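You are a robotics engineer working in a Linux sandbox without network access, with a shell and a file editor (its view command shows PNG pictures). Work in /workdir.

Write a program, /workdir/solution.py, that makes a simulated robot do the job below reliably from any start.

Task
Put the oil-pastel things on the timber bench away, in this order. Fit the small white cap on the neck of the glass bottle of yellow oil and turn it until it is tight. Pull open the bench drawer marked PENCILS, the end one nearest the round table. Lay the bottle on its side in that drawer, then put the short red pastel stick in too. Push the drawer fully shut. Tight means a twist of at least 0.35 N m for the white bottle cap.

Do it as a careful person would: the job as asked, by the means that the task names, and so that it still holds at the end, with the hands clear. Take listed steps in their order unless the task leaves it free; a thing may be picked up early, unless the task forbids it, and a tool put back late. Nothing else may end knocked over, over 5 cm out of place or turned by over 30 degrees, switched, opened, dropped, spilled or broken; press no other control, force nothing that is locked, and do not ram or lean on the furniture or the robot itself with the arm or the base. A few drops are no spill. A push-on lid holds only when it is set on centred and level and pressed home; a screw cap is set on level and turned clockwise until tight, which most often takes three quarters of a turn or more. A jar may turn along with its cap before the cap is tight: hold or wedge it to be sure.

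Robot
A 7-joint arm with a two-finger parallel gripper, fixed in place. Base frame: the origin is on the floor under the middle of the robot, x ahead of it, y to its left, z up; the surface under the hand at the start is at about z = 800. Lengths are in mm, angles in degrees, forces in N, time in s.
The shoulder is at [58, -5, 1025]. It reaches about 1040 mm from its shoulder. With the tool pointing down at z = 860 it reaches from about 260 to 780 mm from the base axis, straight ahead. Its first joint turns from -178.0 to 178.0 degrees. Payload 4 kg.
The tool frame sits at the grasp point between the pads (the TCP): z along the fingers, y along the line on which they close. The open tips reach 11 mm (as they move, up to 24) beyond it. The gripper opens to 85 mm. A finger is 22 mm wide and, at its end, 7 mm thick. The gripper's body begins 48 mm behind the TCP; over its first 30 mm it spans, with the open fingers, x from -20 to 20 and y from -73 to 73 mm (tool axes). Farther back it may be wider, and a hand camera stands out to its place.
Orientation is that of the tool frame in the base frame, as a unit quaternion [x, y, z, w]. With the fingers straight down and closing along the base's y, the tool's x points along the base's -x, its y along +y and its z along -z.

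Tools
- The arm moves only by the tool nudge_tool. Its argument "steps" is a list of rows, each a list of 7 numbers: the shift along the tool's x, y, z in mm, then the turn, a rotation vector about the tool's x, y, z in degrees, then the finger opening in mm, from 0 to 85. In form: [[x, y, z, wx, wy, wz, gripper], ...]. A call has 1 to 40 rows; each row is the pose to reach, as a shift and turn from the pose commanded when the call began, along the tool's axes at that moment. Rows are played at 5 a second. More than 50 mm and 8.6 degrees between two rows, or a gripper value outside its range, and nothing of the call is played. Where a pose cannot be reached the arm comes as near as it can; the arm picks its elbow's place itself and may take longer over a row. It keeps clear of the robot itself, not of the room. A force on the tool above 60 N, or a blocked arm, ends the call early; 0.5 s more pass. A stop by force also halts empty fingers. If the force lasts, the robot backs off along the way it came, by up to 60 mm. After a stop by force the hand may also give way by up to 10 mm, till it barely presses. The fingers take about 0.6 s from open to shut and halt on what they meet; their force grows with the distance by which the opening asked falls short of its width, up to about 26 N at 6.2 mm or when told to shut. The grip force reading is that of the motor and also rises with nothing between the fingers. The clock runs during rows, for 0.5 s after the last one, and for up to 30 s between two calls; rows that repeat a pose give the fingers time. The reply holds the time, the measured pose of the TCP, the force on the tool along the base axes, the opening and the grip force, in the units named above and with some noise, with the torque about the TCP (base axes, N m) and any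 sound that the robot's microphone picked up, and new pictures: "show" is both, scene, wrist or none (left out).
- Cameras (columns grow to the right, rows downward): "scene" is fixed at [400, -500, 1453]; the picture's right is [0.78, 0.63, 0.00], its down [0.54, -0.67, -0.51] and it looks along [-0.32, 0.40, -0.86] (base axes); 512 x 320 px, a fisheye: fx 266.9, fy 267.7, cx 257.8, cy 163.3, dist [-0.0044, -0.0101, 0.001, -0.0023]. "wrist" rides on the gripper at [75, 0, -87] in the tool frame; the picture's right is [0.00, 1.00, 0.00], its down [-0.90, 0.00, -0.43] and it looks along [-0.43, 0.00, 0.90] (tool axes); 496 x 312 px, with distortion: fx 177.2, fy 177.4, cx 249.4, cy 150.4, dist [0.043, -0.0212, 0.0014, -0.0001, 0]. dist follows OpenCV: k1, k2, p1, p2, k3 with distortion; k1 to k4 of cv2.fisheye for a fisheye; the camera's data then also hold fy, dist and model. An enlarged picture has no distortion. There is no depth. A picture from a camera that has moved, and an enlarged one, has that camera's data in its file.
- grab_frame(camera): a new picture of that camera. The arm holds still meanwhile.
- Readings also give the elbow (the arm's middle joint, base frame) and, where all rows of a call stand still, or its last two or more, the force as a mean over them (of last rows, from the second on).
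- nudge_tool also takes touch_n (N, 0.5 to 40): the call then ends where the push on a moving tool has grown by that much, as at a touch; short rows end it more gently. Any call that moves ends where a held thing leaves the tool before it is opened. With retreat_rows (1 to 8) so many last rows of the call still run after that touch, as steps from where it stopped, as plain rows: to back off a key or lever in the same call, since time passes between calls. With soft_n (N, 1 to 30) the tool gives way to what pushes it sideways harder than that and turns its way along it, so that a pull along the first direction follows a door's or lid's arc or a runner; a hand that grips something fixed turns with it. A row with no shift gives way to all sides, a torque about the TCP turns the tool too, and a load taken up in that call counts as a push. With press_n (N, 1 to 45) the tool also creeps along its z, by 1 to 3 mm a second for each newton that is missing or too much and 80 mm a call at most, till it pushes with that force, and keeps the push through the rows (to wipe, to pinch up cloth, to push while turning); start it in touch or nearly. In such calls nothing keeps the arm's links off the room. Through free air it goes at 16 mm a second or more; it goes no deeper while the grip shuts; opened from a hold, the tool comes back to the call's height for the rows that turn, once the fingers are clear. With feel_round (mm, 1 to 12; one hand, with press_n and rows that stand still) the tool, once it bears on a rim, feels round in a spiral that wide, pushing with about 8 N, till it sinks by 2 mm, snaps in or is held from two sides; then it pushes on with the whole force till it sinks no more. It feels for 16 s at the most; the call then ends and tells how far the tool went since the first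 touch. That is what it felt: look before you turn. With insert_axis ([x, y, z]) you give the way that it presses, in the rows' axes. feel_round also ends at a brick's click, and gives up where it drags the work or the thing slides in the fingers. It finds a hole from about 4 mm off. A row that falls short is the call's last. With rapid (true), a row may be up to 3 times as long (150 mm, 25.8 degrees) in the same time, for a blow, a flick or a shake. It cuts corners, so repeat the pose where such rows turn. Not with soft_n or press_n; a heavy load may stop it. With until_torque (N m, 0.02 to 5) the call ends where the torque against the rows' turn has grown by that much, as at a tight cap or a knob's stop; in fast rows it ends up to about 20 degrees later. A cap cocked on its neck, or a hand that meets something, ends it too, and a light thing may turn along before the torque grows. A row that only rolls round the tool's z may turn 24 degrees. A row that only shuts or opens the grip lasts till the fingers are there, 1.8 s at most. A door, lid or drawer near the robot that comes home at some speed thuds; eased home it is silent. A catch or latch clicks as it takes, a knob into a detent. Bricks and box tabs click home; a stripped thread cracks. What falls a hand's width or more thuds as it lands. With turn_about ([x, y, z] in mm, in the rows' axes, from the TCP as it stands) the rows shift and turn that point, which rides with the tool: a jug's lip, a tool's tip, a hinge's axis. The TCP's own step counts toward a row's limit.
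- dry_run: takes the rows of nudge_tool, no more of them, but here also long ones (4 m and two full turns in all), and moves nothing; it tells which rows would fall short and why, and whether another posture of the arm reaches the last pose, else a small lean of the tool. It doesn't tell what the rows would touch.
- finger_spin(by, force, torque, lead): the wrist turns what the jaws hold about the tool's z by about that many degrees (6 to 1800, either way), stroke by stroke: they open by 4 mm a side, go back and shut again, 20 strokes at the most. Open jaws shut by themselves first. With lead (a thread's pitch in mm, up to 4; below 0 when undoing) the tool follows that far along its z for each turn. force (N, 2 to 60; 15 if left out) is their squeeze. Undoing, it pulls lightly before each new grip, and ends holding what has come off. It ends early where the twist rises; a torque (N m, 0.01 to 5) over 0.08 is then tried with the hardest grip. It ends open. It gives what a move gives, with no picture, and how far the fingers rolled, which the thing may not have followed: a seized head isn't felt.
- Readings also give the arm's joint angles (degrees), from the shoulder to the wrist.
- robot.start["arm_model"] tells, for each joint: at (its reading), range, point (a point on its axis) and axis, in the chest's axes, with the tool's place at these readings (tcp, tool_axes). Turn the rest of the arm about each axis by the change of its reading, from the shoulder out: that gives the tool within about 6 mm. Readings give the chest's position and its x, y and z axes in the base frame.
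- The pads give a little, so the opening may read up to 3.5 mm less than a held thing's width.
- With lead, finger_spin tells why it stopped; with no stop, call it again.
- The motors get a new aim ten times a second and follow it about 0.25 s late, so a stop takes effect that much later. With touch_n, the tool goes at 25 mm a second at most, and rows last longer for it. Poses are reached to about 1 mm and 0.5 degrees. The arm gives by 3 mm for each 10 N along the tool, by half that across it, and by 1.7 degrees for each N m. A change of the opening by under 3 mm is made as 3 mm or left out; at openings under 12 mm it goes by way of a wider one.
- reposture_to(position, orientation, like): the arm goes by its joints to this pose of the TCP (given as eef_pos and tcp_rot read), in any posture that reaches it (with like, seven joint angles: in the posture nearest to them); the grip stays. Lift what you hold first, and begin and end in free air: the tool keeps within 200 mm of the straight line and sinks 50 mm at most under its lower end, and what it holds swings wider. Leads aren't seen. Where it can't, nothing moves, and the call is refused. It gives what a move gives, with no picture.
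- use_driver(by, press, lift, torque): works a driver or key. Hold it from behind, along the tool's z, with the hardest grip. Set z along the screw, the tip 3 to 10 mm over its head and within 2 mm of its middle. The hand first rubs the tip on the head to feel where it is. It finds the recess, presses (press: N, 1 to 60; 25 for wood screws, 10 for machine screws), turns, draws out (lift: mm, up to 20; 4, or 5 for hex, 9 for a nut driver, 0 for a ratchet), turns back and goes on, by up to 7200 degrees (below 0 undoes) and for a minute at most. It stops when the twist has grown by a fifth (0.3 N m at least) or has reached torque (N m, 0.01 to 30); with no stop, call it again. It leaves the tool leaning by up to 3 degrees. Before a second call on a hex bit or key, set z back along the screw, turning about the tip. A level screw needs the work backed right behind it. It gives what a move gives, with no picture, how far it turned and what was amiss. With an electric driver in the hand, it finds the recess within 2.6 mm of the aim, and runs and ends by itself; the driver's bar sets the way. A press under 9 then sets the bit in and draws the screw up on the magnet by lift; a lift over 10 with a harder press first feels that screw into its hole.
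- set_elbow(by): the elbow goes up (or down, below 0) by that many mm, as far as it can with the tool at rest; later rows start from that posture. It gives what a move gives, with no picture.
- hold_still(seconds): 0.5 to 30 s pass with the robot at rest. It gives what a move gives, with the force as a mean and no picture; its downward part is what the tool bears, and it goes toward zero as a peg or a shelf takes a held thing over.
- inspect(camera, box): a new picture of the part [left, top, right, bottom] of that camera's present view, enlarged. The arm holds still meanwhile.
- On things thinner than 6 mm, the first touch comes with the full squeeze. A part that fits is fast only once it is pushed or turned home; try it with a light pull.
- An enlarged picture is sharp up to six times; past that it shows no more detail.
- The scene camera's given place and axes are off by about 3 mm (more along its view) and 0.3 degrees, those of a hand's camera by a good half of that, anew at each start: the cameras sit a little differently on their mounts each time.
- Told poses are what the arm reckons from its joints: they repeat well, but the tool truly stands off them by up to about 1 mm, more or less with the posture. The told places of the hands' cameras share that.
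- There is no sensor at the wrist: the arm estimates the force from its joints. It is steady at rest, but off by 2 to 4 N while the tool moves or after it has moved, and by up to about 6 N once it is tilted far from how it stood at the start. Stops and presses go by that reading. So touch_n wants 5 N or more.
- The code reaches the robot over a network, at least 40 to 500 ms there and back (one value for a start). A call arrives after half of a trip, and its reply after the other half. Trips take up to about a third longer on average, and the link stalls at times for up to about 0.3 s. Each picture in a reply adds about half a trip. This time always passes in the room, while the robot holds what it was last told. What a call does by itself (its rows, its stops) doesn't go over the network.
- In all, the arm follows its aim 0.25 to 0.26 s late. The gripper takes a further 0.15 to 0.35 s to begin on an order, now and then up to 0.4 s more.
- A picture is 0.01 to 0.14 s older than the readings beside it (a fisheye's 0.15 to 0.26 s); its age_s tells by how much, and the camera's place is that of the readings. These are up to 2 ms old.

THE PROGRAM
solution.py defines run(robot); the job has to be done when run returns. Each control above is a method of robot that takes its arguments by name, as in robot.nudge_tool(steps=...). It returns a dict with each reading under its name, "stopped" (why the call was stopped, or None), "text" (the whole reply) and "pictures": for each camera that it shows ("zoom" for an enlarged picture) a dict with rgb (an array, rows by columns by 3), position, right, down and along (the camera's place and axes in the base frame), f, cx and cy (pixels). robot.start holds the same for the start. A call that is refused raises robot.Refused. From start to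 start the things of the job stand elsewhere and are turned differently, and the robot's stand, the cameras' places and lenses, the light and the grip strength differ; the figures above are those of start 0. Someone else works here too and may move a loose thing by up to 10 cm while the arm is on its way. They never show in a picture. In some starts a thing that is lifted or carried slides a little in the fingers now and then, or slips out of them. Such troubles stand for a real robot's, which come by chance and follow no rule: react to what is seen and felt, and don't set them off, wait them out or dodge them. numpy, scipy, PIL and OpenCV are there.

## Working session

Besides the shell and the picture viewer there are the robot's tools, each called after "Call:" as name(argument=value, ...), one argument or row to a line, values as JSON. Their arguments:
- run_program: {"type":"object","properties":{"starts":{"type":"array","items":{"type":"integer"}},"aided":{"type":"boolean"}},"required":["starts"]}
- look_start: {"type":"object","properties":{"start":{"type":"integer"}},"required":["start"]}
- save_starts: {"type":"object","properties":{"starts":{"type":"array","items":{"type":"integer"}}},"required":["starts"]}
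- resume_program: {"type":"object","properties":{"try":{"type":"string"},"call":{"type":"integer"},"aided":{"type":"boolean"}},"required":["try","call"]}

Start 0 reads:
time: 0.0
eef_pos: [449.2, 98.1, 1091.2]
tcp_rot: [0.0, 1.0, 0.0, 0.0]
force: [0.0, 0.0, 0.0]
moment: [0.0, 0.0, 0.0]
grip_width: 85.3
grasp_force: 0.1
joint angles: [-27.1, 21.2, -59.8, 82.9, 18.3, 86.3, 147.8]
elbow: [186.9, -74.9, 1419.0]
chest position: [0.1, -0.0, 1024.7]
chest axes: [[1.0, -0.0002, 0.0], [0.0002, 1.0, 0.0], [0.0, 0.0, 1.0]]
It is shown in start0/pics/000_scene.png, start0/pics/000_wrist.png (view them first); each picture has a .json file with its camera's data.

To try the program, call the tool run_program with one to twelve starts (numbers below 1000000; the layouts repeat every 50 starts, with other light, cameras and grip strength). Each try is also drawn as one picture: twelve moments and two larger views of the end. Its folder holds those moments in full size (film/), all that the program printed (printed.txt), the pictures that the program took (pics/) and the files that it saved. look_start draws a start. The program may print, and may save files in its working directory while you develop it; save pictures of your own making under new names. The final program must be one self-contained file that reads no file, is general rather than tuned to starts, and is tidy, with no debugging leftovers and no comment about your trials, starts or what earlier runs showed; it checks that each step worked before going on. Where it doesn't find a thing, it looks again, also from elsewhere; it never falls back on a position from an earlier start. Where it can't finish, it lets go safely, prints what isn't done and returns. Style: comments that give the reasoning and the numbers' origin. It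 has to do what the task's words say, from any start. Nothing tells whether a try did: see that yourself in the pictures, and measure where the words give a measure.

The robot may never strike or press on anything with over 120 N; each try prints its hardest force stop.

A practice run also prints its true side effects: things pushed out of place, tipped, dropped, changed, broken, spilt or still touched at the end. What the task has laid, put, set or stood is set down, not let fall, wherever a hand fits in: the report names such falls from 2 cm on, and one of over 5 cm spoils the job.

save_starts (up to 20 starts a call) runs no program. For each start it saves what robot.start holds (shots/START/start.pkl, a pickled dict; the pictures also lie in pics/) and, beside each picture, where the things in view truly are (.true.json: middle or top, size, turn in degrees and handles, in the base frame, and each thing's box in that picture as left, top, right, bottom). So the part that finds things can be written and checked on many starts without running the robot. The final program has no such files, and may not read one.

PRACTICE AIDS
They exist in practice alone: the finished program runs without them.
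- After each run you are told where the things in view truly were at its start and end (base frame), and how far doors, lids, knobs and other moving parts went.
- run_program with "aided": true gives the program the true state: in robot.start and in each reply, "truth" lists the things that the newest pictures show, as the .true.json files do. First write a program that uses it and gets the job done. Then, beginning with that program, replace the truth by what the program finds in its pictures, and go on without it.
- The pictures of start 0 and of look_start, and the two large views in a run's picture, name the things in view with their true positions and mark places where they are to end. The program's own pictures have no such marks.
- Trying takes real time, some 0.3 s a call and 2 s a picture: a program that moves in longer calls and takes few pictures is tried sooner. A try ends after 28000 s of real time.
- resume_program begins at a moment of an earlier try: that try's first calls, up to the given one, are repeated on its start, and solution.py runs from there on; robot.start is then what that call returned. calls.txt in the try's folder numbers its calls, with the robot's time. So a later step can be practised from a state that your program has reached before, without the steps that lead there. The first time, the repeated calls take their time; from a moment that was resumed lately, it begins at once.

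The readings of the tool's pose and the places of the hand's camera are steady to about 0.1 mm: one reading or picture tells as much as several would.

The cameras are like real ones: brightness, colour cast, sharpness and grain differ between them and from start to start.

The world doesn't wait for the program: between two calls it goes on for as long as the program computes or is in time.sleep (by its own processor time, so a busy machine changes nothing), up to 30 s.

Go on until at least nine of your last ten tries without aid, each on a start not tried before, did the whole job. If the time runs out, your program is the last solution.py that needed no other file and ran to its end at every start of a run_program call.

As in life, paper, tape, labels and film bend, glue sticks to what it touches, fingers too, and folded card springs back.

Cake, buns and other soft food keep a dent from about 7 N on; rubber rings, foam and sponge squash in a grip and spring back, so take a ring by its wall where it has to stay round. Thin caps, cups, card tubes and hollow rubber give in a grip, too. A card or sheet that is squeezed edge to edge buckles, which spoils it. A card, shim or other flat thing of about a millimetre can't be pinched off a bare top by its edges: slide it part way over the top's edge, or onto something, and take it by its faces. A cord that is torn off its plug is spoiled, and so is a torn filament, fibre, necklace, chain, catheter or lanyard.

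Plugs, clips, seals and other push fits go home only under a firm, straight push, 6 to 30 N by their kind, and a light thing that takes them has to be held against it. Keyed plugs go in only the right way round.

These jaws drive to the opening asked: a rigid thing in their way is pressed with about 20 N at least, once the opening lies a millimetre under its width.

```bash
cd /workdir; ls -laR . | head -50; cat start0/pics/*.json; nproc; free -g; python3 -c "import cv2, numpy, scipy; print(cv2.__version__, numpy.__version__, scipy.__version__)"
```

```text
.:
total 16
drwxr-xr-x  4 agent agent 4096 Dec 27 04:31 .
drwxr-xr-x 22 root  root  4096 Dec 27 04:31 ..
drwxr-xr-x  2 agent agent 4096 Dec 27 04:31 pics
drwxr-xr-x  3 agent agent 4096 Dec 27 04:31 start0

./pics:
total 8
drwxr-xr-x 2 agent agent 4096 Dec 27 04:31 .
drwxr-xr-x 4 agent agent 4096 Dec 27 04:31 ..

./start0:
total 12
drwxr-xr-x 3 agent agent 4096 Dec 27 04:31 .
drwxr-xr-x 4 agent agent 4096 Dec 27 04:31 ..
drwxr-xr-x 2 agent agent 4096 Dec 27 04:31 pics

./start0/pics:
total 548
drwxr-xr-x 2 agent agent   4096 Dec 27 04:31 .
drwxr-xr-x 3 agent agent   4096 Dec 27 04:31 ..
-rw-r--r-- 1 agent agent    273 Jan  1  1970 000_scene.json
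-rw-r--r-- 1 agent agent 288656 Jan  1  1970 000_scene.png
-rw-r--r-- 1 agent agent    268 Jan  1  1970 000_wrist.json
-rw-r--r-- 1 agent agent 251548 Jan  1  1970 000_wrist.png
{"position": [400.0, -500.0, 1453.0], "right": [0.7771, 0.6294, 0.0], "down": [0.5397, -0.6664, -0.5145], "along": [-0.3238, 0.3998, -0.8575], "f": 266.9, "cx": 257.8, "cy": 163.3, "fy": 267.7, "dist": [-0.0044, -0.0101, 0.001, -0.0023], "model": "fisheye", "age_s": 0.221}{"position": [373.5, 97.5, 1177.9], "right": [0.0005, 1.0, 0.0019], "down": [0.903, -0.0013, 0.4297], "along": [0.4297, 0.0016, -0.903], "f": 177.2, "cx": 249.4, "cy": 150.4, "fy": 177.4, "dist": [0.043, -0.0212, 0.0014, -0.0001, 0], "model": "radial", "age_s": 0.048}2
               total        used        free      shared  buff/cache   available
Mem:               3           0           3           0           0           3
Swap:              0           0           0
4.12.0 2.3.5 1.16.1
```

View /workdir/start0/pics/000_scene.png

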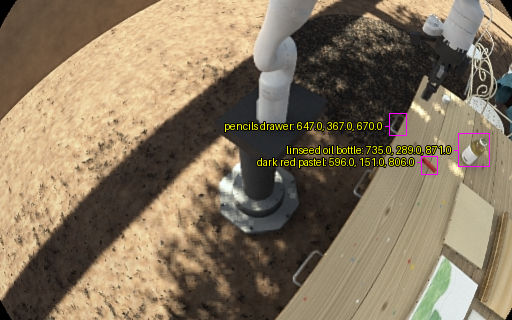

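View /workdir/start0/pics/000_wrist.png

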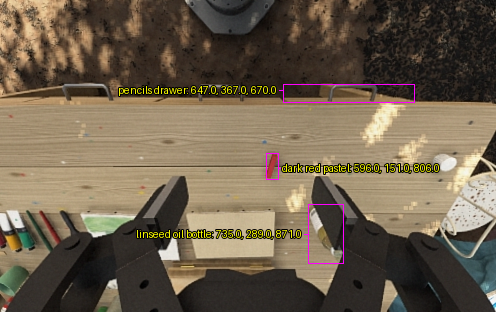

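Call:
save_starts(
  starts=[0,1,2,3,4,5,6,7,8,9,10,11,12,13,14,15,16,17,18,19],
)

```text
shots/0: start.pkl, pics/000_scene.true.json, pics/000_wrist.true.json
shots/1: start.pkl, pics/000_scene.true.json, pics/000_wrist.true.json
shots/2: start.pkl, pics/000_scene.true.json, pics/000_wrist.true.json
shots/3: start.pkl, pics/000_scene.true.json, pics/000_wrist.true.json
shots/4: start.pkl, pics/000_scene.true.json, pics/000_wrist.true.json
shots/5: start.pkl, pics/000_scene.true.json, pics/000_wrist.true.json
shots/6: start.pkl, pics/000_scene.true.json, pics/000_wrist.true.json
shots/7: start.pkl, pics/000_scene.true.json, pics/000_wrist.true.json
shots/8: start.pkl, pics/000_scene.true.json, pics/000_wrist.true.json
shots/9: start.pkl, pics/000_scene.true.json, pics/000_wrist.true.json
shots/10: start.pkl, pics/000_scene.true.json, pics/000_wrist.true.json
shots/11: start.pkl, pics/000_scene.true.json, pics/000_wrist.true.json
shots/12: start.pkl, pics/000_scene.true.json, pics/000_wrist.true.json
shots/13: start.pkl, pics/000_scene.true.json, pics/000_wrist.true.json
shots/14: start.pkl, pics/000_scene.true.json, pics/000_wrist.true.json
shots/15: start.pkl, pics/000_scene.true.json, pics/000_wrist.true.json
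shots/16: start.pkl, pics/000_scene.true.json, pics/000_wrist.true.json
shots/17: start.pkl, pics/000_scene.true.json, pics/000_wrist.true.json
shots/18: start.pkl, pics/000_scene.true.json, pics/000_wrist.true.json
shots/19: start.pkl, pics/000_scene.true.json, pics/000_wrist.true.json
```

Call:
look_start(
  start=1,
)

```text
time: 0.0
eef_pos: [374.1, -44.0, 1150.5]
tcp_rot: [-0.002, 1.0, -0.002, 0.001]
force: [0.0, 0.0, 0.0]
moment: [0.0, 0.0, 0.0]
grip_width: 85.3
grasp_force: 0.0
joint angles: [105.8, -35.1, 64.5, 88.5, 32.9, 105.6, 144.0]
elbow: [132.9, -225.9, 1371.9]
chest position: [0.0, -0.1, 1024.8]
chest axes: [[1.0, 0.0002, 0.0], [-0.0002, 1.0, 0.0], [0.0, 0.0, 1.0]]
pictures: runs/002_start1/pics/000_scene.png, runs/002_start1/pics/000_wrist.png
```

```bash
cd /workdir; cat shots/0/pics/*.true.json; echo; cat shots/1/pics/*.true.json; python3 -c "
import pickle
d=pickle.load(open('shots/0/start.pkl','rb'))
for k,v in d.items():
    if k!='pictures': print(k, v)
for k,v in d['pictures'].items():
    print(k,{a:(b if a!='rgb' else b.shape) for a,b in v.items()})
"
```

```text
{"time_s": 0.0, "things": [{"name": "linseed oil bottle", "centre": [735.0, 289.0, 871.0], "size": [58.0, 57.0, 143.0], "yaw": -102.0, "tilt": 0, "foot_top_z": [800.0, 943.0], "box": [458, 133, 489, 166]}, {"name": "pencils drawer", "centre": [647.0, 367.0, 670.0], "handles": [[425.0, 367.0, 690.0]], "moves": "slides", "axis": [-1.0, 0.0, 0.0], "now": 0.0, "shut_open": [0.0, 340.0], "box": [389, 113, 406, 135]}, {"name": "dark red pastel", "centre": [596.0, 151.0, 806.0], "size": [12.0, 64.0, 12.0], "yaw": -102.0, "tilt": 0, "foot_top_z": [800.0, 812.0], "box": [421, 156, 437, 174]}]}{"time_s": 0.0, "things": [{"name": "linseed oil bottle", "centre": [735.0, 289.0, 871.0], "size":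 [58.0, 57.0, 143.0], "yaw": -102.0, "tilt": 0, "foot_top_z": [800.0, 943.0], "box": [308, 204, 343, 263]}, {"name": "pencils drawer", "centre": [647.0, 367.0, 670.0], "handles": [[425.0, 367.0, 690.0]], "moves": "slides", "axis": [-1.0, 0.0, 0.0], "now": 0.0, "shut_open": [0.0, 340.0], "box": [283, 84, 414, 102]}, {"name": "dark red pastel", "centre": [596.0, 151.0, 806.0], "size": [12.0, 64.0, 12.0], "yaw": -102.0, "tilt": 0, "foot_top_z": [800.0, 812.0], "box": [266, 153, 278, 179]}]}
{"time_s": 0.0, "things": [{"name": "linseed oil bottle", "centre": [665.0, -269.0, 871.0], "size": [58.0, 57.0, 143.0], "yaw": -164.0, "tilt": 0, "foot_top_z": [800.0, 943.0], "box": [175, 186, 211, 245]}, {"name": "pencils drawer", "centre": [682.0, -304.0, 670.0], "handles": [[525.0, -147.0, 690.0]], "moves": "slides", "axis": [-0.71, 0.71, 0.0], "now": 0.0, "shut_open": [0.0, 340.0]}, {"name": "dark red pastel", "centre": [801.0, -351.0, 806.0], "size": [12.0, 64.0, 12.0], "yaw": 90.0, "tilt": 0, "foot_top_z": [800.0, 812.0], "box": [246, 188, 259, 211]}]}{"time_s": 0.0, "things": [{"name": "linseed oil bottle", "centre": [665.0, -269.0, 871.0], "size": [58.0, 57.0, 143.0], "yaw": -164.0, "tilt": 0, "foot_top_z": [800.0, 943.0]}, {"name": "pencils drawer", "centre": [682.0, -304.0, 670.0], "handles": [[525.0, -147.0, 690.0]], "moves": "slides", "axis": [-0.71, 0.71, 0.0], "now": 0.0, "shut_open": [0.0, 340.0], "box": [165, 109, 247, 186]}, {"name": "dark red pastel", "centre": [801.0, -351.0, 806.0], "size": [12.0, 64.0, 12.0], "yaw": 90.0, "tilt": 0, "foot_top_z": [800.0, 812.0]}]}stopped None
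text time: 0.0
eef_pos: [449.2, 98.1, 1091.2]
tcp_rot: [0.0, 1.0, 0.0, 0.0]
force: [0.0, 0.0, 0.0]
moment: [0.0, 0.0, 0.0]
grip_width: 85.3
grasp_force: 0.1
joint angles: [-27.1, 21.2, -59.8, 82.9, 18.3, 86.3, 147.8]
elbow: [186.9, -74.9, 1419.0]
chest position: [0.1, -0.0, 1024.7]
chest axes: [[1.0, -0.0002, 0.0], [0.0002, 1.0, 0.0], [0.0, 0.0, 1.0]]
time 0.0
eef_pos [449.2, 98.1, 1091.2]
tcp_rot [0.0, 1.0, 0.0, 0.0]
force [0.0, 0.0, 0.0]
moment [0.0, 0.0, 0.0]
grip_width 85.3
grasp_force 0.1
joint angles [-27.1, 21.2, -59.8, 82.9, 18.3, 86.3, 147.8]
elbow [186.9, -74.9, 1419.0]
chest position [0.1, -0.0, 1024.7]
chest axes [[1.0, -0.0002, 0.0], [0.0002, 1.0, 0.0], [0.0, 0.0, 1.0]]
arm_model {'at': [-27.07, 21.2, -59.82, 82.87, 18.26, 86.29, 147.8], 'range': [[-175.0, 175.0], [-126.0, 126.0], [-175.0, 175.0], [2.0, 145.0], [-175.0, 175.0], [-117.0, 117.0], [-175.0, 175.0]], 'point': [[60.0, 0.0, -128.4], [57.6, -4.8, 0.0], [122.4, -45.1, 196.1], [187.0, -74.5, 394.3], [359.9, 41.5, 382.8], [449.3, 98.0, 375.9], [449.2, 98.1, 208.5]], 'axis': [[0.0, 0.0, 1.0], [0.4551, 0.8905, 0.0], [-0.322, 0.1646, -0.9323], [-0.4889, 0.8144, 0.3126], [-0.8444, -0.5318, 0.0647], [-0.5329, 0.8462, 0.0], [0.0, 0.0001, 1.0]], 'slides': [False, False, False, False, False, False, False], 'tcp': [449.2, 98.1, 66.4], 'tool_axes': [[-1.0, -0.0001, 0.0], [-0.0001, 1.0, -0.0001], [0.0, -0.0001, -1.0]]}
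scene {'position': array([ 400., -500., 1453.]), 'right': array([0.7771, 0.6294, 0.    ]), 'down': array([ 0.5397, -0.6664, -0.5145]), 'along': array([-0.3238,  0.3998, -0.8575]), 'f': 266.9, 'cx': 257.8, 'cy': 163.3, 'fy': 267.7, 'dist': array([-0.0044, -0.0101,  0.001 , -0.0023]), 'model': 'fisheye', 'age_s': 0.221, 'rgb': (320, 512, 3)}
wrist {'position': array([ 373.5,   97.5, 1177.9]), 'right': array([5.0e-04, 1.0e+00, 1.9e-03]), 'down': array([ 0.903 , -0.0013,  0.4297]), 'along': array([ 0.4297,  0.0016, -0.903 ]), 'f': 177.2, 'cx': 249.4, 'cy': 150.4, 'fy': 177.4, 'dist': array([ 0.043 , -0.0212,  0.0014, -0.0001,  0.    ]), 'model': 'radial', 'age_s': 0.048, 'rgb': (312, 496, 3)}
```

View /workdir/runs/002_start1/pics/000_scene.png

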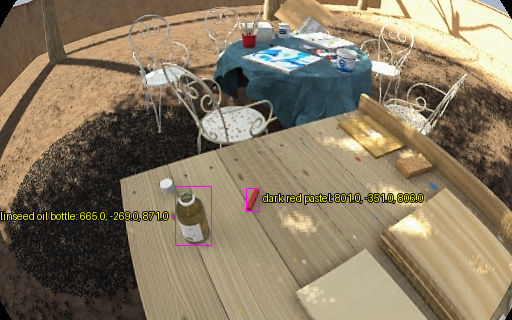

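View /workdir/runs/002_start1/pics/000_wrist.png

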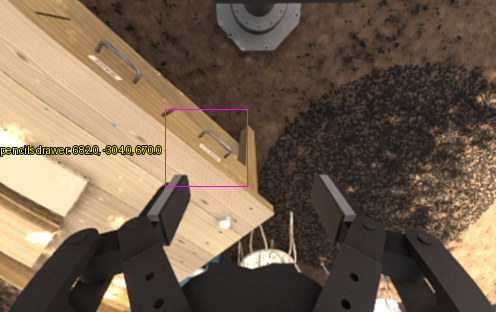

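Call:
save_starts(
  starts=[20,21,22,23,24,25,26,27,28,29,30,31,32,33,34,35,36,37,38,39],
)

```text
shots/20: start.pkl, pics/000_scene.true.json, pics/000_wrist.true.json
shots/21: start.pkl, pics/000_scene.true.json, pics/000_wrist.true.json
shots/22: start.pkl, pics/000_scene.true.json, pics/000_wrist.true.json
shots/23: start.pkl, pics/000_scene.true.json, pics/000_wrist.true.json
shots/24: start.pkl, pics/000_scene.true.json, pics/000_wrist.true.json
shots/25: start.pkl, pics/000_scene.true.json, pics/000_wrist.true.json
shots/26: start.pkl, pics/000_scene.true.json, pics/000_wrist.true.json
shots/27: start.pkl, pics/000_scene.true.json, pics/000_wrist.true.json
shots/28: start.pkl, pics/000_scene.true.json, pics/000_wrist.true.json
shots/29: start.pkl, pics/000_scene.true.json, pics/000_wrist.true.json
shots/30: start.pkl, pics/000_scene.true.json, pics/000_wrist.true.json
shots/31: start.pkl, pics/000_scene.true.json, pics/000_wrist.true.json
shots/32: start.pkl, pics/000_scene.true.json, pics/000_wrist.true.json
shots/33: start.pkl, pics/000_scene.true.json, pics/000_wrist.true.json
shots/34: start.pkl, pics/000_scene.true.json, pics/000_wrist.true.json
shots/35: start.pkl, pics/000_scene.true.json, pics/000_wrist.true.json
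shots/36: start.pkl, pics/000_scene.true.json, pics/000_wrist.true.json
shots/37: start.pkl, pics/000_scene.true.json, pics/000_wrist.true.json
shots/38: start.pkl, pics/000_scene.true.json, pics/000_wrist.true.json
shots/39: start.pkl, pics/000_scene.true.json, pics/000_wrist.true.json
```

```bash
cd /workdir; mkdir -p dev view; cat > dev/summ.py <<'E'
import pickle, json, glob, numpy as np, os
for s in sorted(int(x) for x in os.listdir('shots')):
    d=pickle.load(open(f'shots/{s}/start.pkl','rb'))
    th={}
    for c in ('scene','wrist'):
        for t in json.load(open(f'shots/{s}/pics/000_{c}.true.json'))['things']:
            th.setdefault(t['name'],t)
    sc=d['pictures']['scene']; w=d['pictures']['wrist']
    dr=th.get('pencils drawer')
    print(s,'tcp',d['eef_pos'],d['tcp_rot'],'sh',np.round(d['arm_model']['point'][1]),d['chest position'],'scene',sc['position'],sc['rgb'].shape,sc.get('model'),sc['f'],'wr',w['rgb'].shape,w['f'],w.get('model'))
    for n,t in th.items():
        print('     ',n,t['centre'],t.get('size'),t.get('yaw'),t.get('handles'),t.get('axis'),t.get('shut_open'))
E
python3 dev/summ.py
```

```text
0 tcp [449.2, 98.1, 1091.2] [0.0, 1.0, 0.0, 0.0] sh [58. -5.  0.] [0.1, -0.0, 1024.7] scene [ 400. -500. 1453.] (320, 512, 3) fisheye 266.9 wr (312, 496, 3) 177.2 radial
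      linseed oil bottle [735.0, 289.0, 871.0] [58.0, 57.0, 143.0] -102.0 None None None
      pencils drawer [647.0, 367.0, 670.0] None None [[425.0, 367.0, 690.0]] [-1.0, 0.0, 0.0] [0.0, 340.0]
      dark red pastel [596.0, 151.0, 806.0] [12.0, 64.0, 12.0] -102.0 None None None
1 tcp [374.1, -44.0, 1150.5] [-0.002, 1.0, -0.002, 0.001] sh [65.  2.  0.] [0.0, -0.1, 1024.8] scene [ 400. -500. 1293.] (320, 512, 3) fisheye 266.9 wr (312, 496, 3) 177.2 radial
      linseed oil bottle [665.0, -269.0, 871.0] [58.0, 57.0, 143.0] -164.0 None None None
      pencils drawer [682.0, -304.0, 670.0] None None [[525.0, -147.0, 690.0]] [-0.71, 0.71, 0.0] [0.0, 340.0]
      dark red pastel [801.0, -351.0, 806.0] [12.0, 64.0, 12.0] 90.0 None None None
2 tcp [47.4, -373.0, 1150.8] [0.0, 1.0, 0.001, 0.0] sh [55. -2.  0.] [0.1, -0.0, 1024.7] scene [ 220. -500. 1453.] (320, 512, 3) fisheye 266.9 wr (312, 496, 3) 177.2 radial
      linseed oil bottle [526.0, -724.0, 871.0] [58.0, 57.0, 143.0] 31.0 None None None
      pencils drawer [317.0, -647.0, 670.0] None None [[317.0, -425.0, 690.0]] [0.0, 1.0, 0.0] [0.0, 340.0]
      dark red pastel [213.0, -792.0, 806.0] [12.0, 64.0, 12.0] -115.0 None None None
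3 tcp [247.7, 283.0, 1152.7] [-0.001, 1.0, 0.0, 0.0] sh [64. -3.  0.] [0.2, -0.0, 1024.8] scene [ 400. -500. 1293.] (320, 512, 3) fisheye 266.9 wr (312, 496, 3) 177.2 radial
      linseed oil bottle [646.0, 342.0, 871.0] [58.0, 57.0, 143.0] 49.0 None None None
      pencils drawer [799.0, 329.0, 670.0] None None [[642.0, 172.0, 690.0]] [-0.71, -0.71, 0.0] [0.0, 340.0]
      dark red pastel [868.0, 47.0, 806.0] [12.0, 64.0, 12.0] -39.0 None None None
4 tcp [449.8, 97.0, 1087.5] [0.001, 1.0, 0.001, 0.001] sh [57. -4.  0.] [0.0, -0.0, 1024.7] scene [ 220.  650. 1293.] (320, 512, 3) fisheye 266.9 wr (312, 496, 3) 177.2 radial
      linseed oil bottle [554.0, -647.0, 871.0] [58.0, 57.0, 143.0] -47.0 None None None
      pencils drawer [617.0, -447.0, 670.0] None None [[617.0, -225.0, 690.0]] [0.0, 1.0, 0.0] [0.0, 340.0]
      dark red pastel [695.0, -315.0, 806.0] [12.0, 64.0, 12.0] 164.0 None None None
5 tcp [499.9, 185.2, 1112.7] [0.0, 1.0, 0.0, 0.0] sh [60. -5.  0.] [0.0, 0.0, 1024.9] scene [ 400. -500. 1293.] (320, 512, 3) fisheye 266.9 wr (312, 496, 3) 177.2 radial
      linseed oil bottle [789.0, 367.0, 871.0] [58.0, 57.0, 143.0] -77.0 None None None
      pencils drawer [747.0, 317.0, 670.0] None None [[525.0, 317.0, 690.0]] [-1.0, 0.0, 0.0] [0.0, 340.0]
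      dark red pastel [652.0, 419.0, 806.0] [12.0, 64.0, 12.0] 62.0 None None None
6 tcp [223.3, 302.1, 1176.5] [-0.001, 1.0, 0.0, 0.0] sh [65. -2.  0.] [0.0, 0.0, 1024.7] scene [  50.  500. 1453.] (320, 512, 3) fisheye 266.9 wr (312, 496, 3) 177.2 radial
      linseed oil bottle [760.0, 264.0, 871.0] [58.0, 57.0, 143.0] 33.0 None None None
      pencils drawer [753.0, 121.0, 670.0] None None [[596.0, 278.0, 690.0]] [-0.71, 0.71, 0.0] [0.0, 340.0]
      dark red pastel [762.0, 90.0, 806.0] [12.0, 64.0, 12.0] -106.0 None None None
7 tcp [509.0, 139.7, 1095.6] [0.001, 1.0, 0.0, 0.001] sh [59. -5.  0.] [0.0, 0.2, 1024.9] scene [  50.  500. 1293.] (320, 512, 3) fisheye 266.9 wr (312, 496, 3) 177.2 radial
      linseed oil bottle [584.0, 517.0, 871.0] [58.0, 57.0, 143.0] -109.0 None None None
      pencils drawer [747.0, 317.0, 670.0] None None [[525.0, 317.0, 690.0]] [-1.0, 0.0, 0.0] [0.0, 340.0]
      dark red pastel [686.0, 70.0, 806.0] [12.0, 64.0, 12.0] -69.0 None None None
8 tcp [260.0, 379.2, 1097.4] [0.0, 1.0, 0.0, 0.0] sh [65. -2.  0.] [-0.0, -0.0, 1024.6] scene [ 220.  650. 1453.] (320, 512, 3) fisheye 266.9 wr (312, 496, 3) 177.2 radial
      linseed oil bottle [205.0, 895.0, 871.0] [58.0, 57.0, 143.0] -85.0 None None None
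      pencils drawer [233.0, 697.0, 670.0] None None [[233.0, 475.0, 690.0]] [0.0, -1.0, 0.0] [0.0, 340.0]
      dark red pastel [94.0, 725.0, 806.0] [12.0, 64.0, 12.0] 30.0 None None None
      white bottle cap [50.0, 630.0, 811.0] [34.0, 34.0, 22.0] 0.0 None None None
9 tcp [485.8, 243.3, 1099.1] [-0.001, 1.0, 0.0, 0.0] sh [62. -5.  0.] [-0.1, 0.1, 1024.7] scene [ 220.  650. 1293.] (320, 512, 3) fisheye 266.9 wr (312, 496, 3) 177.2 radial
      linseed oil bottle [808.0, -247.0, 871.0] [58.0, 57.0, 143.0] -95.0 None None None
      pencils drawer [753.0, -304.0, 670.0] None None [[596.0, -147.0, 690.0]] [-0.71, 0.71, 0.0] [0.0, 340.0]
      dark red pastel [694.0, -443.0, 806.0] [12.0, 64.0, 12.0] 121.0 None None None
10 tcp [369.2, 274.0, 1142.1] [-0.001, 1.0, 0.0, 0.0] sh [64. -4.  0.] [-0.1, -0.1, 1024.9] scene [ 220. -500. 1453.] (320, 512, 3) fisheye 266.9 wr (312, 496, 3) 177.2 radial
      linseed oil bottle [575.0, 255.0, 871.0] [58.0, 57.0, 143.0] -150.0 None None None
      pencils drawer [728.0, 329.0, 670.0] None None [[571.0, 172.0, 690.0]] [-0.71, -0.71, 0.0] [0.0, 340.0]
      dark red pastel [766.0, 329.0, 806.0] [12.0, 64.0, 12.0] 150.0 None None None
      white bottle cap [551.0, 410.0, 811.0] [34.0, 34.0, 22.0] -45.0 None None None
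11 tcp [252.4, 278.2, 1178.3] [0.0, 1.0, -0.001, -0.001] sh [64. -3.  0.] [-0.1, -0.2, 1024.7] scene [  50.  500. 1453.] (320, 512, 3) fisheye 266.9 wr (312, 496, 3) 177.2 radial
      linseed oil bottle [765.0, 480.0, 871.0] [58.0, 57.0, 143.0] -36.0 None None None
      pencils drawer [647.0, 317.0, 670.0] None None [[425.0, 317.0, 690.0]] [-1.0, 0.0, 0.0] [0.0, 340.0]
      dark red pastel [615.0, 337.0, 806.0] [12.0, 64.0, 12.0] 10.0 None None None
12 tcp [471.3, 50.1, 1115.9] [0.0, 1.0, 0.0, 0.001] sh [57. -4.  0.] [-0.0, -0.0, 1025.0] scene [ 400. -650. 1293.] (320, 512, 3) fisheye 266.9 wr (312, 496, 3) 177.2 radial
      linseed oil bottle [618.0, 584.0, 871.0] [58.0, 57.0, 143.0] -130.0 None None None
      pencils drawer [728.0, 329.0, 670.0] None None [[571.0, 172.0, 690.0]] [-0.71, -0.71, 0.0] [0.0, 340.0]
      dark red pastel [602.0, 222.0, 806.0] [12.0, 64.0, 12.0] 54.0 None None None
13 tcp [125.5, -354.0, 1137.2] [-0.001, 1.0, 0.001, -0.001] sh [55. -1.  0.] [0.1, 0.1, 1024.7] scene [  50. -650. 1293.] (320, 512, 3) fisheye 266.9 wr (312, 496, 3) 177.2 radial
      linseed oil bottle [853.0, -26.0, 871.0] [58.0, 57.0, 143.0] 47.0 None None None
      pencils drawer [799.0, -308.0, 670.0] None None [[642.0, -465.0, 690.0]] [-0.71, -0.71, 0.0] [0.0, 340.0]
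      dark red pastel [820.0, -214.0, 806.0] [12.0, 64.0, 12.0] 134.0 None None None
14 tcp [134.3, -351.9, 1181.7] [0.0, 1.0, 0.0, 0.0] sh [55. -3.  0.] [0.2, -0.0, 1024.7] scene [  50. -500. 1293.] (320, 512, 3) fisheye 266.9 wr (312, 496, 3) 177.2 radial
      linseed oil bottle [902.0, -71.0, 871.0] [58.0, 57.0, 143.0] 140.0 None None None
      pencils drawer [799.0, -308.0, 670.0] None None [[642.0, -465.0, 690.0]] [-0.71, -0.71, 0.0] [0.0, 340.0]
      dark red pastel [682.0, -277.0, 806.0] [12.0, 64.0, 12.0] -95.0 None None None
15 tcp [457.9, -40.8, 1092.4] [0.0, 1.0, -0.001, 0.0] sh [64. -4.  0.] [0.0, 0.2, 1024.7] scene [  50.  500. 1293.] (320, 512, 3) fisheye 266.9 wr (312, 496, 3) 177.2 radial
      linseed oil bottle [591.0, -234.0, 871.0] [58.0, 57.0, 143.0] 172.0 None None None
      pencils drawer [697.0, -233.0, 670.0] None None [[475.0, -233.0, 690.0]] [-1.0, 0.0, 0.0] [0.0, 340.0]
      dark red pastel [812.0, -126.0, 806.0] [12.0, 64.0, 12.0] 171.0 None None None
      white bottle cap [630.0, -50.0, 811.0] [34.0, 34.0, 22.0] -90.0 None None None
16 tcp [173.8, 333.6, 1159.1] [0.0, 1.0, 0.0, 0.0] sh [65. -2.  0.] [0.1, 0.1, 1024.7] scene [ 400.  500. 1293.] (320, 512, 3) fisheye 266.9 wr (312, 496, 3) 177.2 radial
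      linseed oil bottle [153.0, 981.0, 871.0] [58.0, 57.0, 143.0] 9.0 None None None
      pencils drawer [232.0, 697.0, 670.0] None None [[232.0, 475.0, 690.0]] [0.0, -1.0, 0.0] [0.0, 340.0]
      dark red pastel [202.0, 859.0, 806.0] [12.0, 64.0, 12.0] -107.0 None None None
17 tcp [461.5, -20.5, 1099.9] [0.0, 1.0, -0.001, 0.0] sh [56. -3.  0.] [0.0, 0.0, 1024.7] scene [  50.  500. 1293.] (320, 512, 3) fisheye 266.9 wr (312, 496, 3) 177.2 radial
      linseed oil bottle [803.0, 360.0, 871.0] [58.0, 57.0, 143.0] -27.0 None None None
      pencils drawer [747.0, 417.0, 670.0] None None [[525.0, 417.0, 690.0]] [-1.0, 0.0, 0.0] [0.0, 340.0]
      dark red pastel [646.0, 532.0, 806.0] [12.0, 64.0, 12.0] -67.0 None None None
18 tcp [264.3, 267.7, 1165.3] [0.0, 1.0, 0.001, 0.0] sh [64. -3.  0.] [-0.1, -0.2, 1024.8] scene [ 220. -650. 1293.] (320, 512, 3) fisheye 266.9 wr (312, 496, 3) 177.2 radial
      linseed oil bottle [618.0, 639.0, 871.0] [58.0, 57.0, 143.0] -6.0 None None None
      pencils drawer [728.0, 399.0, 670.0] None None [[571.0, 242.0, 690.0]] [-0.71, -0.71, 0.0] [0.0, 340.0]
      dark red pastel [954.0, 420.0, 806.0] [12.0, 64.0, 12.0] 110.0 None None None
19 tcp [407.2, -213.0, 1160.8] [0.0, 1.0, 0.0, 0.0] sh [58. -5.  0.] [-0.1, 0.0, 1025.0] scene [  50. -650. 1293.] (320, 512, 3) fisheye 266.9 wr (312, 496, 3) 177.2 radial
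      linseed oil bottle [1034.0, -104.0, 871.0] [58.0, 57.0, 143.0] -89.0 None None None
      pencils drawer [747.0, -183.0, 670.0] None None [[525.0, -183.0, 690.0]] [-1.0, 0.0, 0.0] [0.0, 340.0]
      dark red pastel [823.0, -211.0, 806.0] [12.0, 64.0, 12.0] 137.0 None None None
20 tcp [136.9, -438.6, 1076.1] [0.0, 1.0, 0.0, -0.001] sh [55. -2.  0.] [0.1, -0.1, 1024.6] scene [ 220. -500. 1453.] (320, 512, 3) fisheye 266.9 wr (312, 496, 3) 177.2 radial
      linseed oil bottle [374.0, -834.0, 871.0] [58.0, 57.0, 143.0] -77.0 None None None
      pencils drawer [368.0, -647.0, 670.0] None None [[368.0, -425.0, 690.0]] [0.0, 1.0, 0.0] [0.0, 340.0]
      dark red pastel [390.0, -689.0, 806.0] [12.0, 64.0, 12.0] 95.0 None None None
21 tcp [208.0, 313.5, 1171.8] [0.0, 1.0, 0.0, 0.0] sh [65. -2.  0.] [0.1, -0.1, 1024.9] scene [  50.  650. 1453.] (320, 512, 3) fisheye 266.9 wr (312, 496, 3) 177.2 radial
      linseed oil bottle [524.0, 443.0, 871.0] [58.0, 57.0, 143.0] 3.0 None None None
      pencils drawer [647.0, 367.0, 670.0] None None [[425.0, 367.0, 690.0]] [-1.0, 0.0, 0.0] [0.0, 340.0]
      dark red pastel [793.0, 425.0, 806.0] [12.0, 64.0, 12.0] 6.0 None None None
22 tcp [354.3, -253.9, 1153.7] [-0.002, 1.0, 0.0, 0.0] sh [58. -5.  0.] [0.0, 0.2, 1024.8] scene [ 220. -650. 1293.] (320, 512, 3) fisheye 266.9 wr (312, 496, 3) 177.2 radial
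      linseed oil bottle [872.0, 100.0, 871.0] [58.0, 57.0, 143.0] 45.0 None None None
      pencils drawer [799.0, -237.0, 670.0] None None [[642.0, -394.0, 690.0]] [-0.71, -0.71, 0.0] [0.0, 340.0]
      dark red pastel [712.0, -272.0, 806.0] [12.0, 64.0, 12.0] -6.0 None None None
      white bottle cap [622.0, -156.0, 811.0] [34.0, 34.0, 22.0] -45.0 None None None
23 tcp [257.8, 274.1, 1123.2] [0.0, 1.0, 0.0, 0.0] sh [64. -3.  0.] [-0.0, -0.0, 1024.6] scene [  50.  650. 1293.] (320, 512, 3) fisheye 266.9 wr (312, 496, 3) 177.2 radial
      linseed oil bottle [724.0, 553.0, 871.0] [58.0, 57.0, 143.0] -101.0 None None None
      pencils drawer [597.0, 367.0, 670.0] None None [[375.0, 367.0, 690.0]] [-1.0, 0.0, 0.0] [0.0, 340.0]
      dark red pastel [614.0, 129.0, 806.0] [12.0, 64.0, 12.0] -78.0 None None None
24 tcp [86.0, 365.7, 1156.9] [0.0, 1.0, 0.0, 0.0] sh [65.  0.  0.] [-0.1, -0.0, 1024.8] scene [ 400. -500. 1453.] (320, 512, 3) fisheye 266.9 wr (312, 496, 3) 177.2 radial
      linseed oil bottle [805.0, 241.0, 871.0] [58.0, 57.0, 143.0] -162.0 None None None
      pencils drawer [647.0, 317.0, 670.0] None None [[425.0, 317.0, 690.0]] [-1.0, 0.0, 0.0] [0.0, 340.0]
      dark red pastel [620.0, 233.0, 806.0] [12.0, 64.0, 12.0] -49.0 None None None
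25 tcp [342.7, -269.6, 1095.2] [0.0, 1.0, 0.0, 0.0] sh [57. -4.  0.] [0.1, 0.1, 1024.8] scene [ 220. -650. 1453.] (320, 512, 3) fisheye 266.9 wr (312, 496, 3) 177.2 radial
      linseed oil bottle [646.0, -792.0, 871.0] [58.0, 57.0, 143.0] -171.0 None None None
      pencils drawer [399.0, -728.0, 670.0] None None [[242.0, -571.0, 690.0]] [-0.71, 0.71, 0.0] [0.0, 340.0]
      dark red pastel [142.0, -886.0, 806.0] [12.0, 64.0, 12.0] -150.0 None None None
      white bottle cap [481.0, -551.0, 811.0] [34.0, 34.0, 22.0] -135.0 None None None
26 tcp [339.1, 163.1, 1160.4] [0.0, 1.0, 0.0, 0.0] sh [62. -5.  0.] [0.1, 0.0, 1024.7] scene [  50.  500. 1293.] (320, 512, 3) fisheye 266.9 wr (312, 496, 3) 177.2 radial
      linseed oil bottle [716.0, -35.0, 871.0] [58.0, 57.0, 143.0] -16.0 None None None
      pencils drawer [682.0, -304.0, 670.0] None None [[525.0, -147.0, 690.0]] [-0.71, 0.71, 0.0] [0.0, 340.0]
      dark red pastel [766.0, -361.0, 806.0] [12.0, 64.0, 12.0] -139.0 None None None
27 tcp [415.9, -196.5, 1129.7] [0.001, 1.0, 0.0, 0.0] sh [59. -5.  0.] [0.1, -0.0, 1024.6] scene [ 400.  650. 1293.] (320, 512, 3) fisheye 266.9 wr (312, 496, 3) 177.2 radial
      linseed oil bottle [507.0, -675.0, 871.0] [58.0, 57.0, 143.0] -134.0 None None None
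      pencils drawer [317.0, -597.0, 670.0] None None [[317.0, -375.0, 690.0]] [0.0, 1.0, 0.0] [0.0, 340.0]
      dark red pastel [237.0, -636.0, 806.0] [12.0, 64.0, 12.0] -118.0 None None None
28 tcp [71.2, -369.2, 1079.6] [0.0, 1.0, 0.0, 0.0] sh [55. -0.  0.] [0.1, 0.0, 1024.8] scene [ 400.  500. 1293.] (320, 512, 3) fisheye 266.9 wr (312, 496, 3) 177.2 radial
      linseed oil bottle [296.0, -853.0, 871.0] [58.0, 57.0, 143.0] -29.0 None None None
      pencils drawer [268.0, -597.0, 670.0] None None [[268.0, -375.0, 690.0]] [0.0, 1.0, 0.0] [0.0, 340.0]
      dark red pastel [183.0, -496.0, 806.0] [12.0, 64.0, 12.0] 38.0 None None None
29 tcp [295.5, -352.5, 1082.3] [0.0, 1.0, 0.0, 0.0] sh [56. -3.  0.] [-0.0, 0.1, 1024.8] scene [ 400.  650. 1453.] (320, 512, 3) fisheye 266.9 wr (312, 496, 3) 177.2 radial
      linseed oil bottle [397.0, -839.0, 871.0] [58.0, 57.0, 143.0] -91.0 None None None
      pencils drawer [317.0, -647.0, 670.0] None None [[317.0, -425.0, 690.0]] [0.0, 1.0, 0.0] [0.0, 340.0]
      dark red pastel [244.0, -805.0, 806.0] [12.0, 64.0, 12.0] -22.0 None None None
      white bottle cap [500.0, -580.0, 811.0] [34.0, 34.0, 22.0] 180.0 None None None
30 tcp [369.4, -71.4, 1152.6] [0.0, 1.0, 0.0, 0.0] sh [59. -5.  0.] [-0.1, 0.1, 1024.8] scene [  50.  500. 1293.] (320, 512, 3) fisheye 266.9 wr (312, 496, 3) 177.2 radial
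      linseed oil bottle [650.0, -387.0, 871.0] [58.0, 57.0, 143.0] -28.0 None None None
      pencils drawer [682.0, -304.0, 670.0] None None [[525.0, -147.0, 690.0]] [-0.71, 0.71, 0.0] [0.0, 340.0]
      dark red pastel [648.0, -274.0, 806.0] [12.0, 64.0, 12.0] -93.0 None None None
31 tcp [349.1, 299.6, 1094.6] [0.0, 1.0, 0.0, 0.0] sh [64. -4.  0.] [-0.1, 0.1, 1024.7] scene [ 400. -650. 1293.] (320, 512, 3) fisheye 266.9 wr (312, 496, 3) 177.2 radial
      linseed oil bottle [569.0, 645.0, 871.0] [58.0, 57.0, 143.0] -65.0 None None None
      pencils drawer [733.0, 397.0, 670.0] None None [[733.0, 175.0, 690.0]] [0.0, -1.0, 0.0] [0.0, 340.0]
      dark red pastel [763.0, 557.0, 806.0] [12.0, 64.0, 12.0] -165.0 None None None
      white bottle cap [550.0, 330.0, 811.0] [34.0, 34.0, 22.0] 0.0 None None None
32 tcp [441.7, -128.1, 1096.6] [0.0, 1.0, 0.0, 0.0] sh [61. -5.  0.] [0.1, -0.1, 1024.8] scene [ 220. -500. 1293.] (320, 512, 3) fisheye 266.9 wr (312, 496, 3) 177.2 radial
      linseed oil bottle [740.0, -339.0, 871.0] [58.0, 57.0, 143.0] -60.0 None None None
      pencils drawer [717.0, -198.0, 670.0] None None [[560.0, -41.0, 690.0]] [-0.71, 0.71, 0.0] [0.0, 340.0]
      dark red pastel [776.0, -244.0, 806.0] [12.0, 64.0, 12.0] -9.0 None None None
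33 tcp [322.2, -328.3, 1077.6] [0.0, 1.0, 0.0, 0.0] sh [56. -3.  0.] [0.1, 0.1, 1024.9] scene [  50.  650. 1293.] (320, 512, 3) fisheye 266.9 wr (312, 496, 3) 177.2 radial
      linseed oil bottle [866.0, -75.0, 871.0] [58.0, 57.0, 143.0] -146.0 None None None
      pencils drawer [697.0, -233.0, 670.0] None None [[475.0, -233.0, 690.0]] [-1.0, 0.0, 0.0] [0.0, 340.0]
      dark red pastel [839.0, -269.0, 806.0] [12.0, 64.0, 12.0] -124.0 None None None
34 tcp [363.5, 96.7, 1160.8] [0.0, 1.0, 0.0, 0.0] sh [65.  2.  0.] [-0.0, 0.2, 1024.6] scene [  50.  650. 1453.] (320, 512, 3) fisheye 266.9 wr (312, 496, 3) 177.2 radial
      linseed oil bottle [601.0, 316.0, 871.0] [58.0, 57.0, 143.0] 9.0 None None None
      pencils drawer [799.0, 329.0, 670.0] None None [[642.0, 172.0, 690.0]] [-0.71, -0.71, 0.0] [0.0, 340.0]
      dark red pastel [703.0, 466.0, 806.0] [12.0, 64.0, 12.0] 137.0 None None None
35 tcp [280.5, 364.6, 1083.9] [0.0, 1.0, 0.001, 0.0] sh [65. -3.  0.] [-0.0, 0.0, 1024.8] scene [ 220.  500. 1293.] (320, 512, 3) fisheye 266.9 wr (312, 496, 3) 177.2 radial
      linseed oil bottle [456.0, 698.0, 871.0] [58.0, 57.0, 143.0] -153.0 None None None
      pencils drawer [374.0, 682.0, 670.0] None None [[217.0, 525.0, 690.0]] [-0.71, -0.71, 0.0] [0.0, 340.0]
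      dark red pastel [401.0, 814.0, 806.0] [12.0, 64.0, 12.0] 108.0 None None None
36 tcp [379.7, -259.8, 1154.1] [-0.001, 1.0, -0.001, 0.0] sh [58. -5.  0.] [-0.0, 0.1, 1024.7] scene [  50.  650. 1453.] (320, 512, 3) fisheye 266.9 wr (312, 496, 3) 177.2 radial
      linseed oil bottle [814.0, -329.0, 871.0] [58.0, 57.0, 143.0] -129.0 None None None
      pencils drawer [682.0, -304.0, 670.0] None None [[525.0, -147.0, 690.0]] [-0.71, 0.71, 0.0] [0.0, 340.0]
      dark red pastel [697.0, -514.0, 806.0] [12.0, 64.0, 12.0] 145.0 None None None
37 tcp [374.8, -266.4, 1134.5] [-0.001, 1.0, 0.0, 0.0] sh [58. -5.  0.] [-0.1, 0.1, 1024.8] scene [  50.  500. 1293.] (320, 512, 3) fisheye 266.9 wr (312, 496, 3) 177.2 radial
      linseed oil bottle [869.0, -326.0, 871.0] [58.0, 57.0, 143.0] 128.0 None None None
      pencils drawer [682.0, -233.0, 670.0] None None [[525.0, -76.0, 690.0]] [-0.71, 0.71, 0.0] [0.0, 340.0]
      dark red pastel [552.0, -277.0, 806.0] [12.0, 64.0, 12.0] 51.0 None None None
38 tcp [356.9, -117.6, 1160.4] [-0.001, 1.0, 0.0, -0.001] sh [59. -5.  0.] [-0.1, 0.0, 1024.9] scene [ 220.  500. 1293.] (320, 512, 3) fisheye 266.9 wr (312, 496, 3) 177.2 radial
      linseed oil bottle [751.0, -21.0, 871.0] [58.0, 57.0, 143.0] -141.0 None None None
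      pencils drawer [753.0, 121.0, 670.0] None None [[596.0, 278.0, 690.0]] [-0.71, 0.71, 0.0] [0.0, 340.0]
      dark red pastel [856.0, 228.0, 806.0] [12.0, 64.0, 12.0] 101.0 None None None
39 tcp [230.9, -397.7, 1092.0] [-0.001, 1.0, 0.0, 0.001] sh [56. -3.  0.] [-0.0, -0.0, 1024.8] scene [ 220. -650. 1293.] (320, 512, 3) fisheye 266.9 wr (312, 496, 3) 177.2 radial
      linseed oil bottle [830.0, -11.0, 871.0] [58.0, 57.0, 143.0] -142.0 None None None
      pencils drawer [799.0, -237.0, 670.0] None None [[642.0, -394.0, 690.0]] [-0.71, -0.71, 0.0] [0.0, 340.0]
      dark red pastel [721.0, -294.0, 806.0] [12.0, 64.0, 12.0] 86.0 None None None
```

```bash
cd /workdir; cat > dev/mont.py <<'E'
import pickle, sys, numpy as np, cv2
def mont(ims, cols, labels=None):
    h=max(i.shape[0] for i in ims); w=max(i.shape[1] for i in ims)
    rows=(len(ims)+cols-1)//cols
    M=np.zeros((rows*h,cols*w,3),np.uint8)
    for k,i in enumerate(ims):
        i=i.copy()
        if labels: cv2.putText(i,str(labels[k]),(5,20),0,0.7,(255,255,0),2)
        M[k//cols*h:k//cols*h+i.shape[0],k%cols*w:k%cols*w+i.shape[1]]=i
    return M
if __name__=='__main__':
    for a in range(0,40,6):
        ims=[];lab=[]
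        for s in range(a,min(a+6,40)):
            d=pickle.load(open(f'shots/{s}/start.pkl','rb'))
            for c in('scene','wrist'):
                ims.append(d['pictures'][c]['rgb']);lab.append(s)
        cv2.imwrite(f'view/m{a}.png',mont(ims,4,lab)[...,::-1])
E
python3 dev/mont.py
```

```text
(no output)
```

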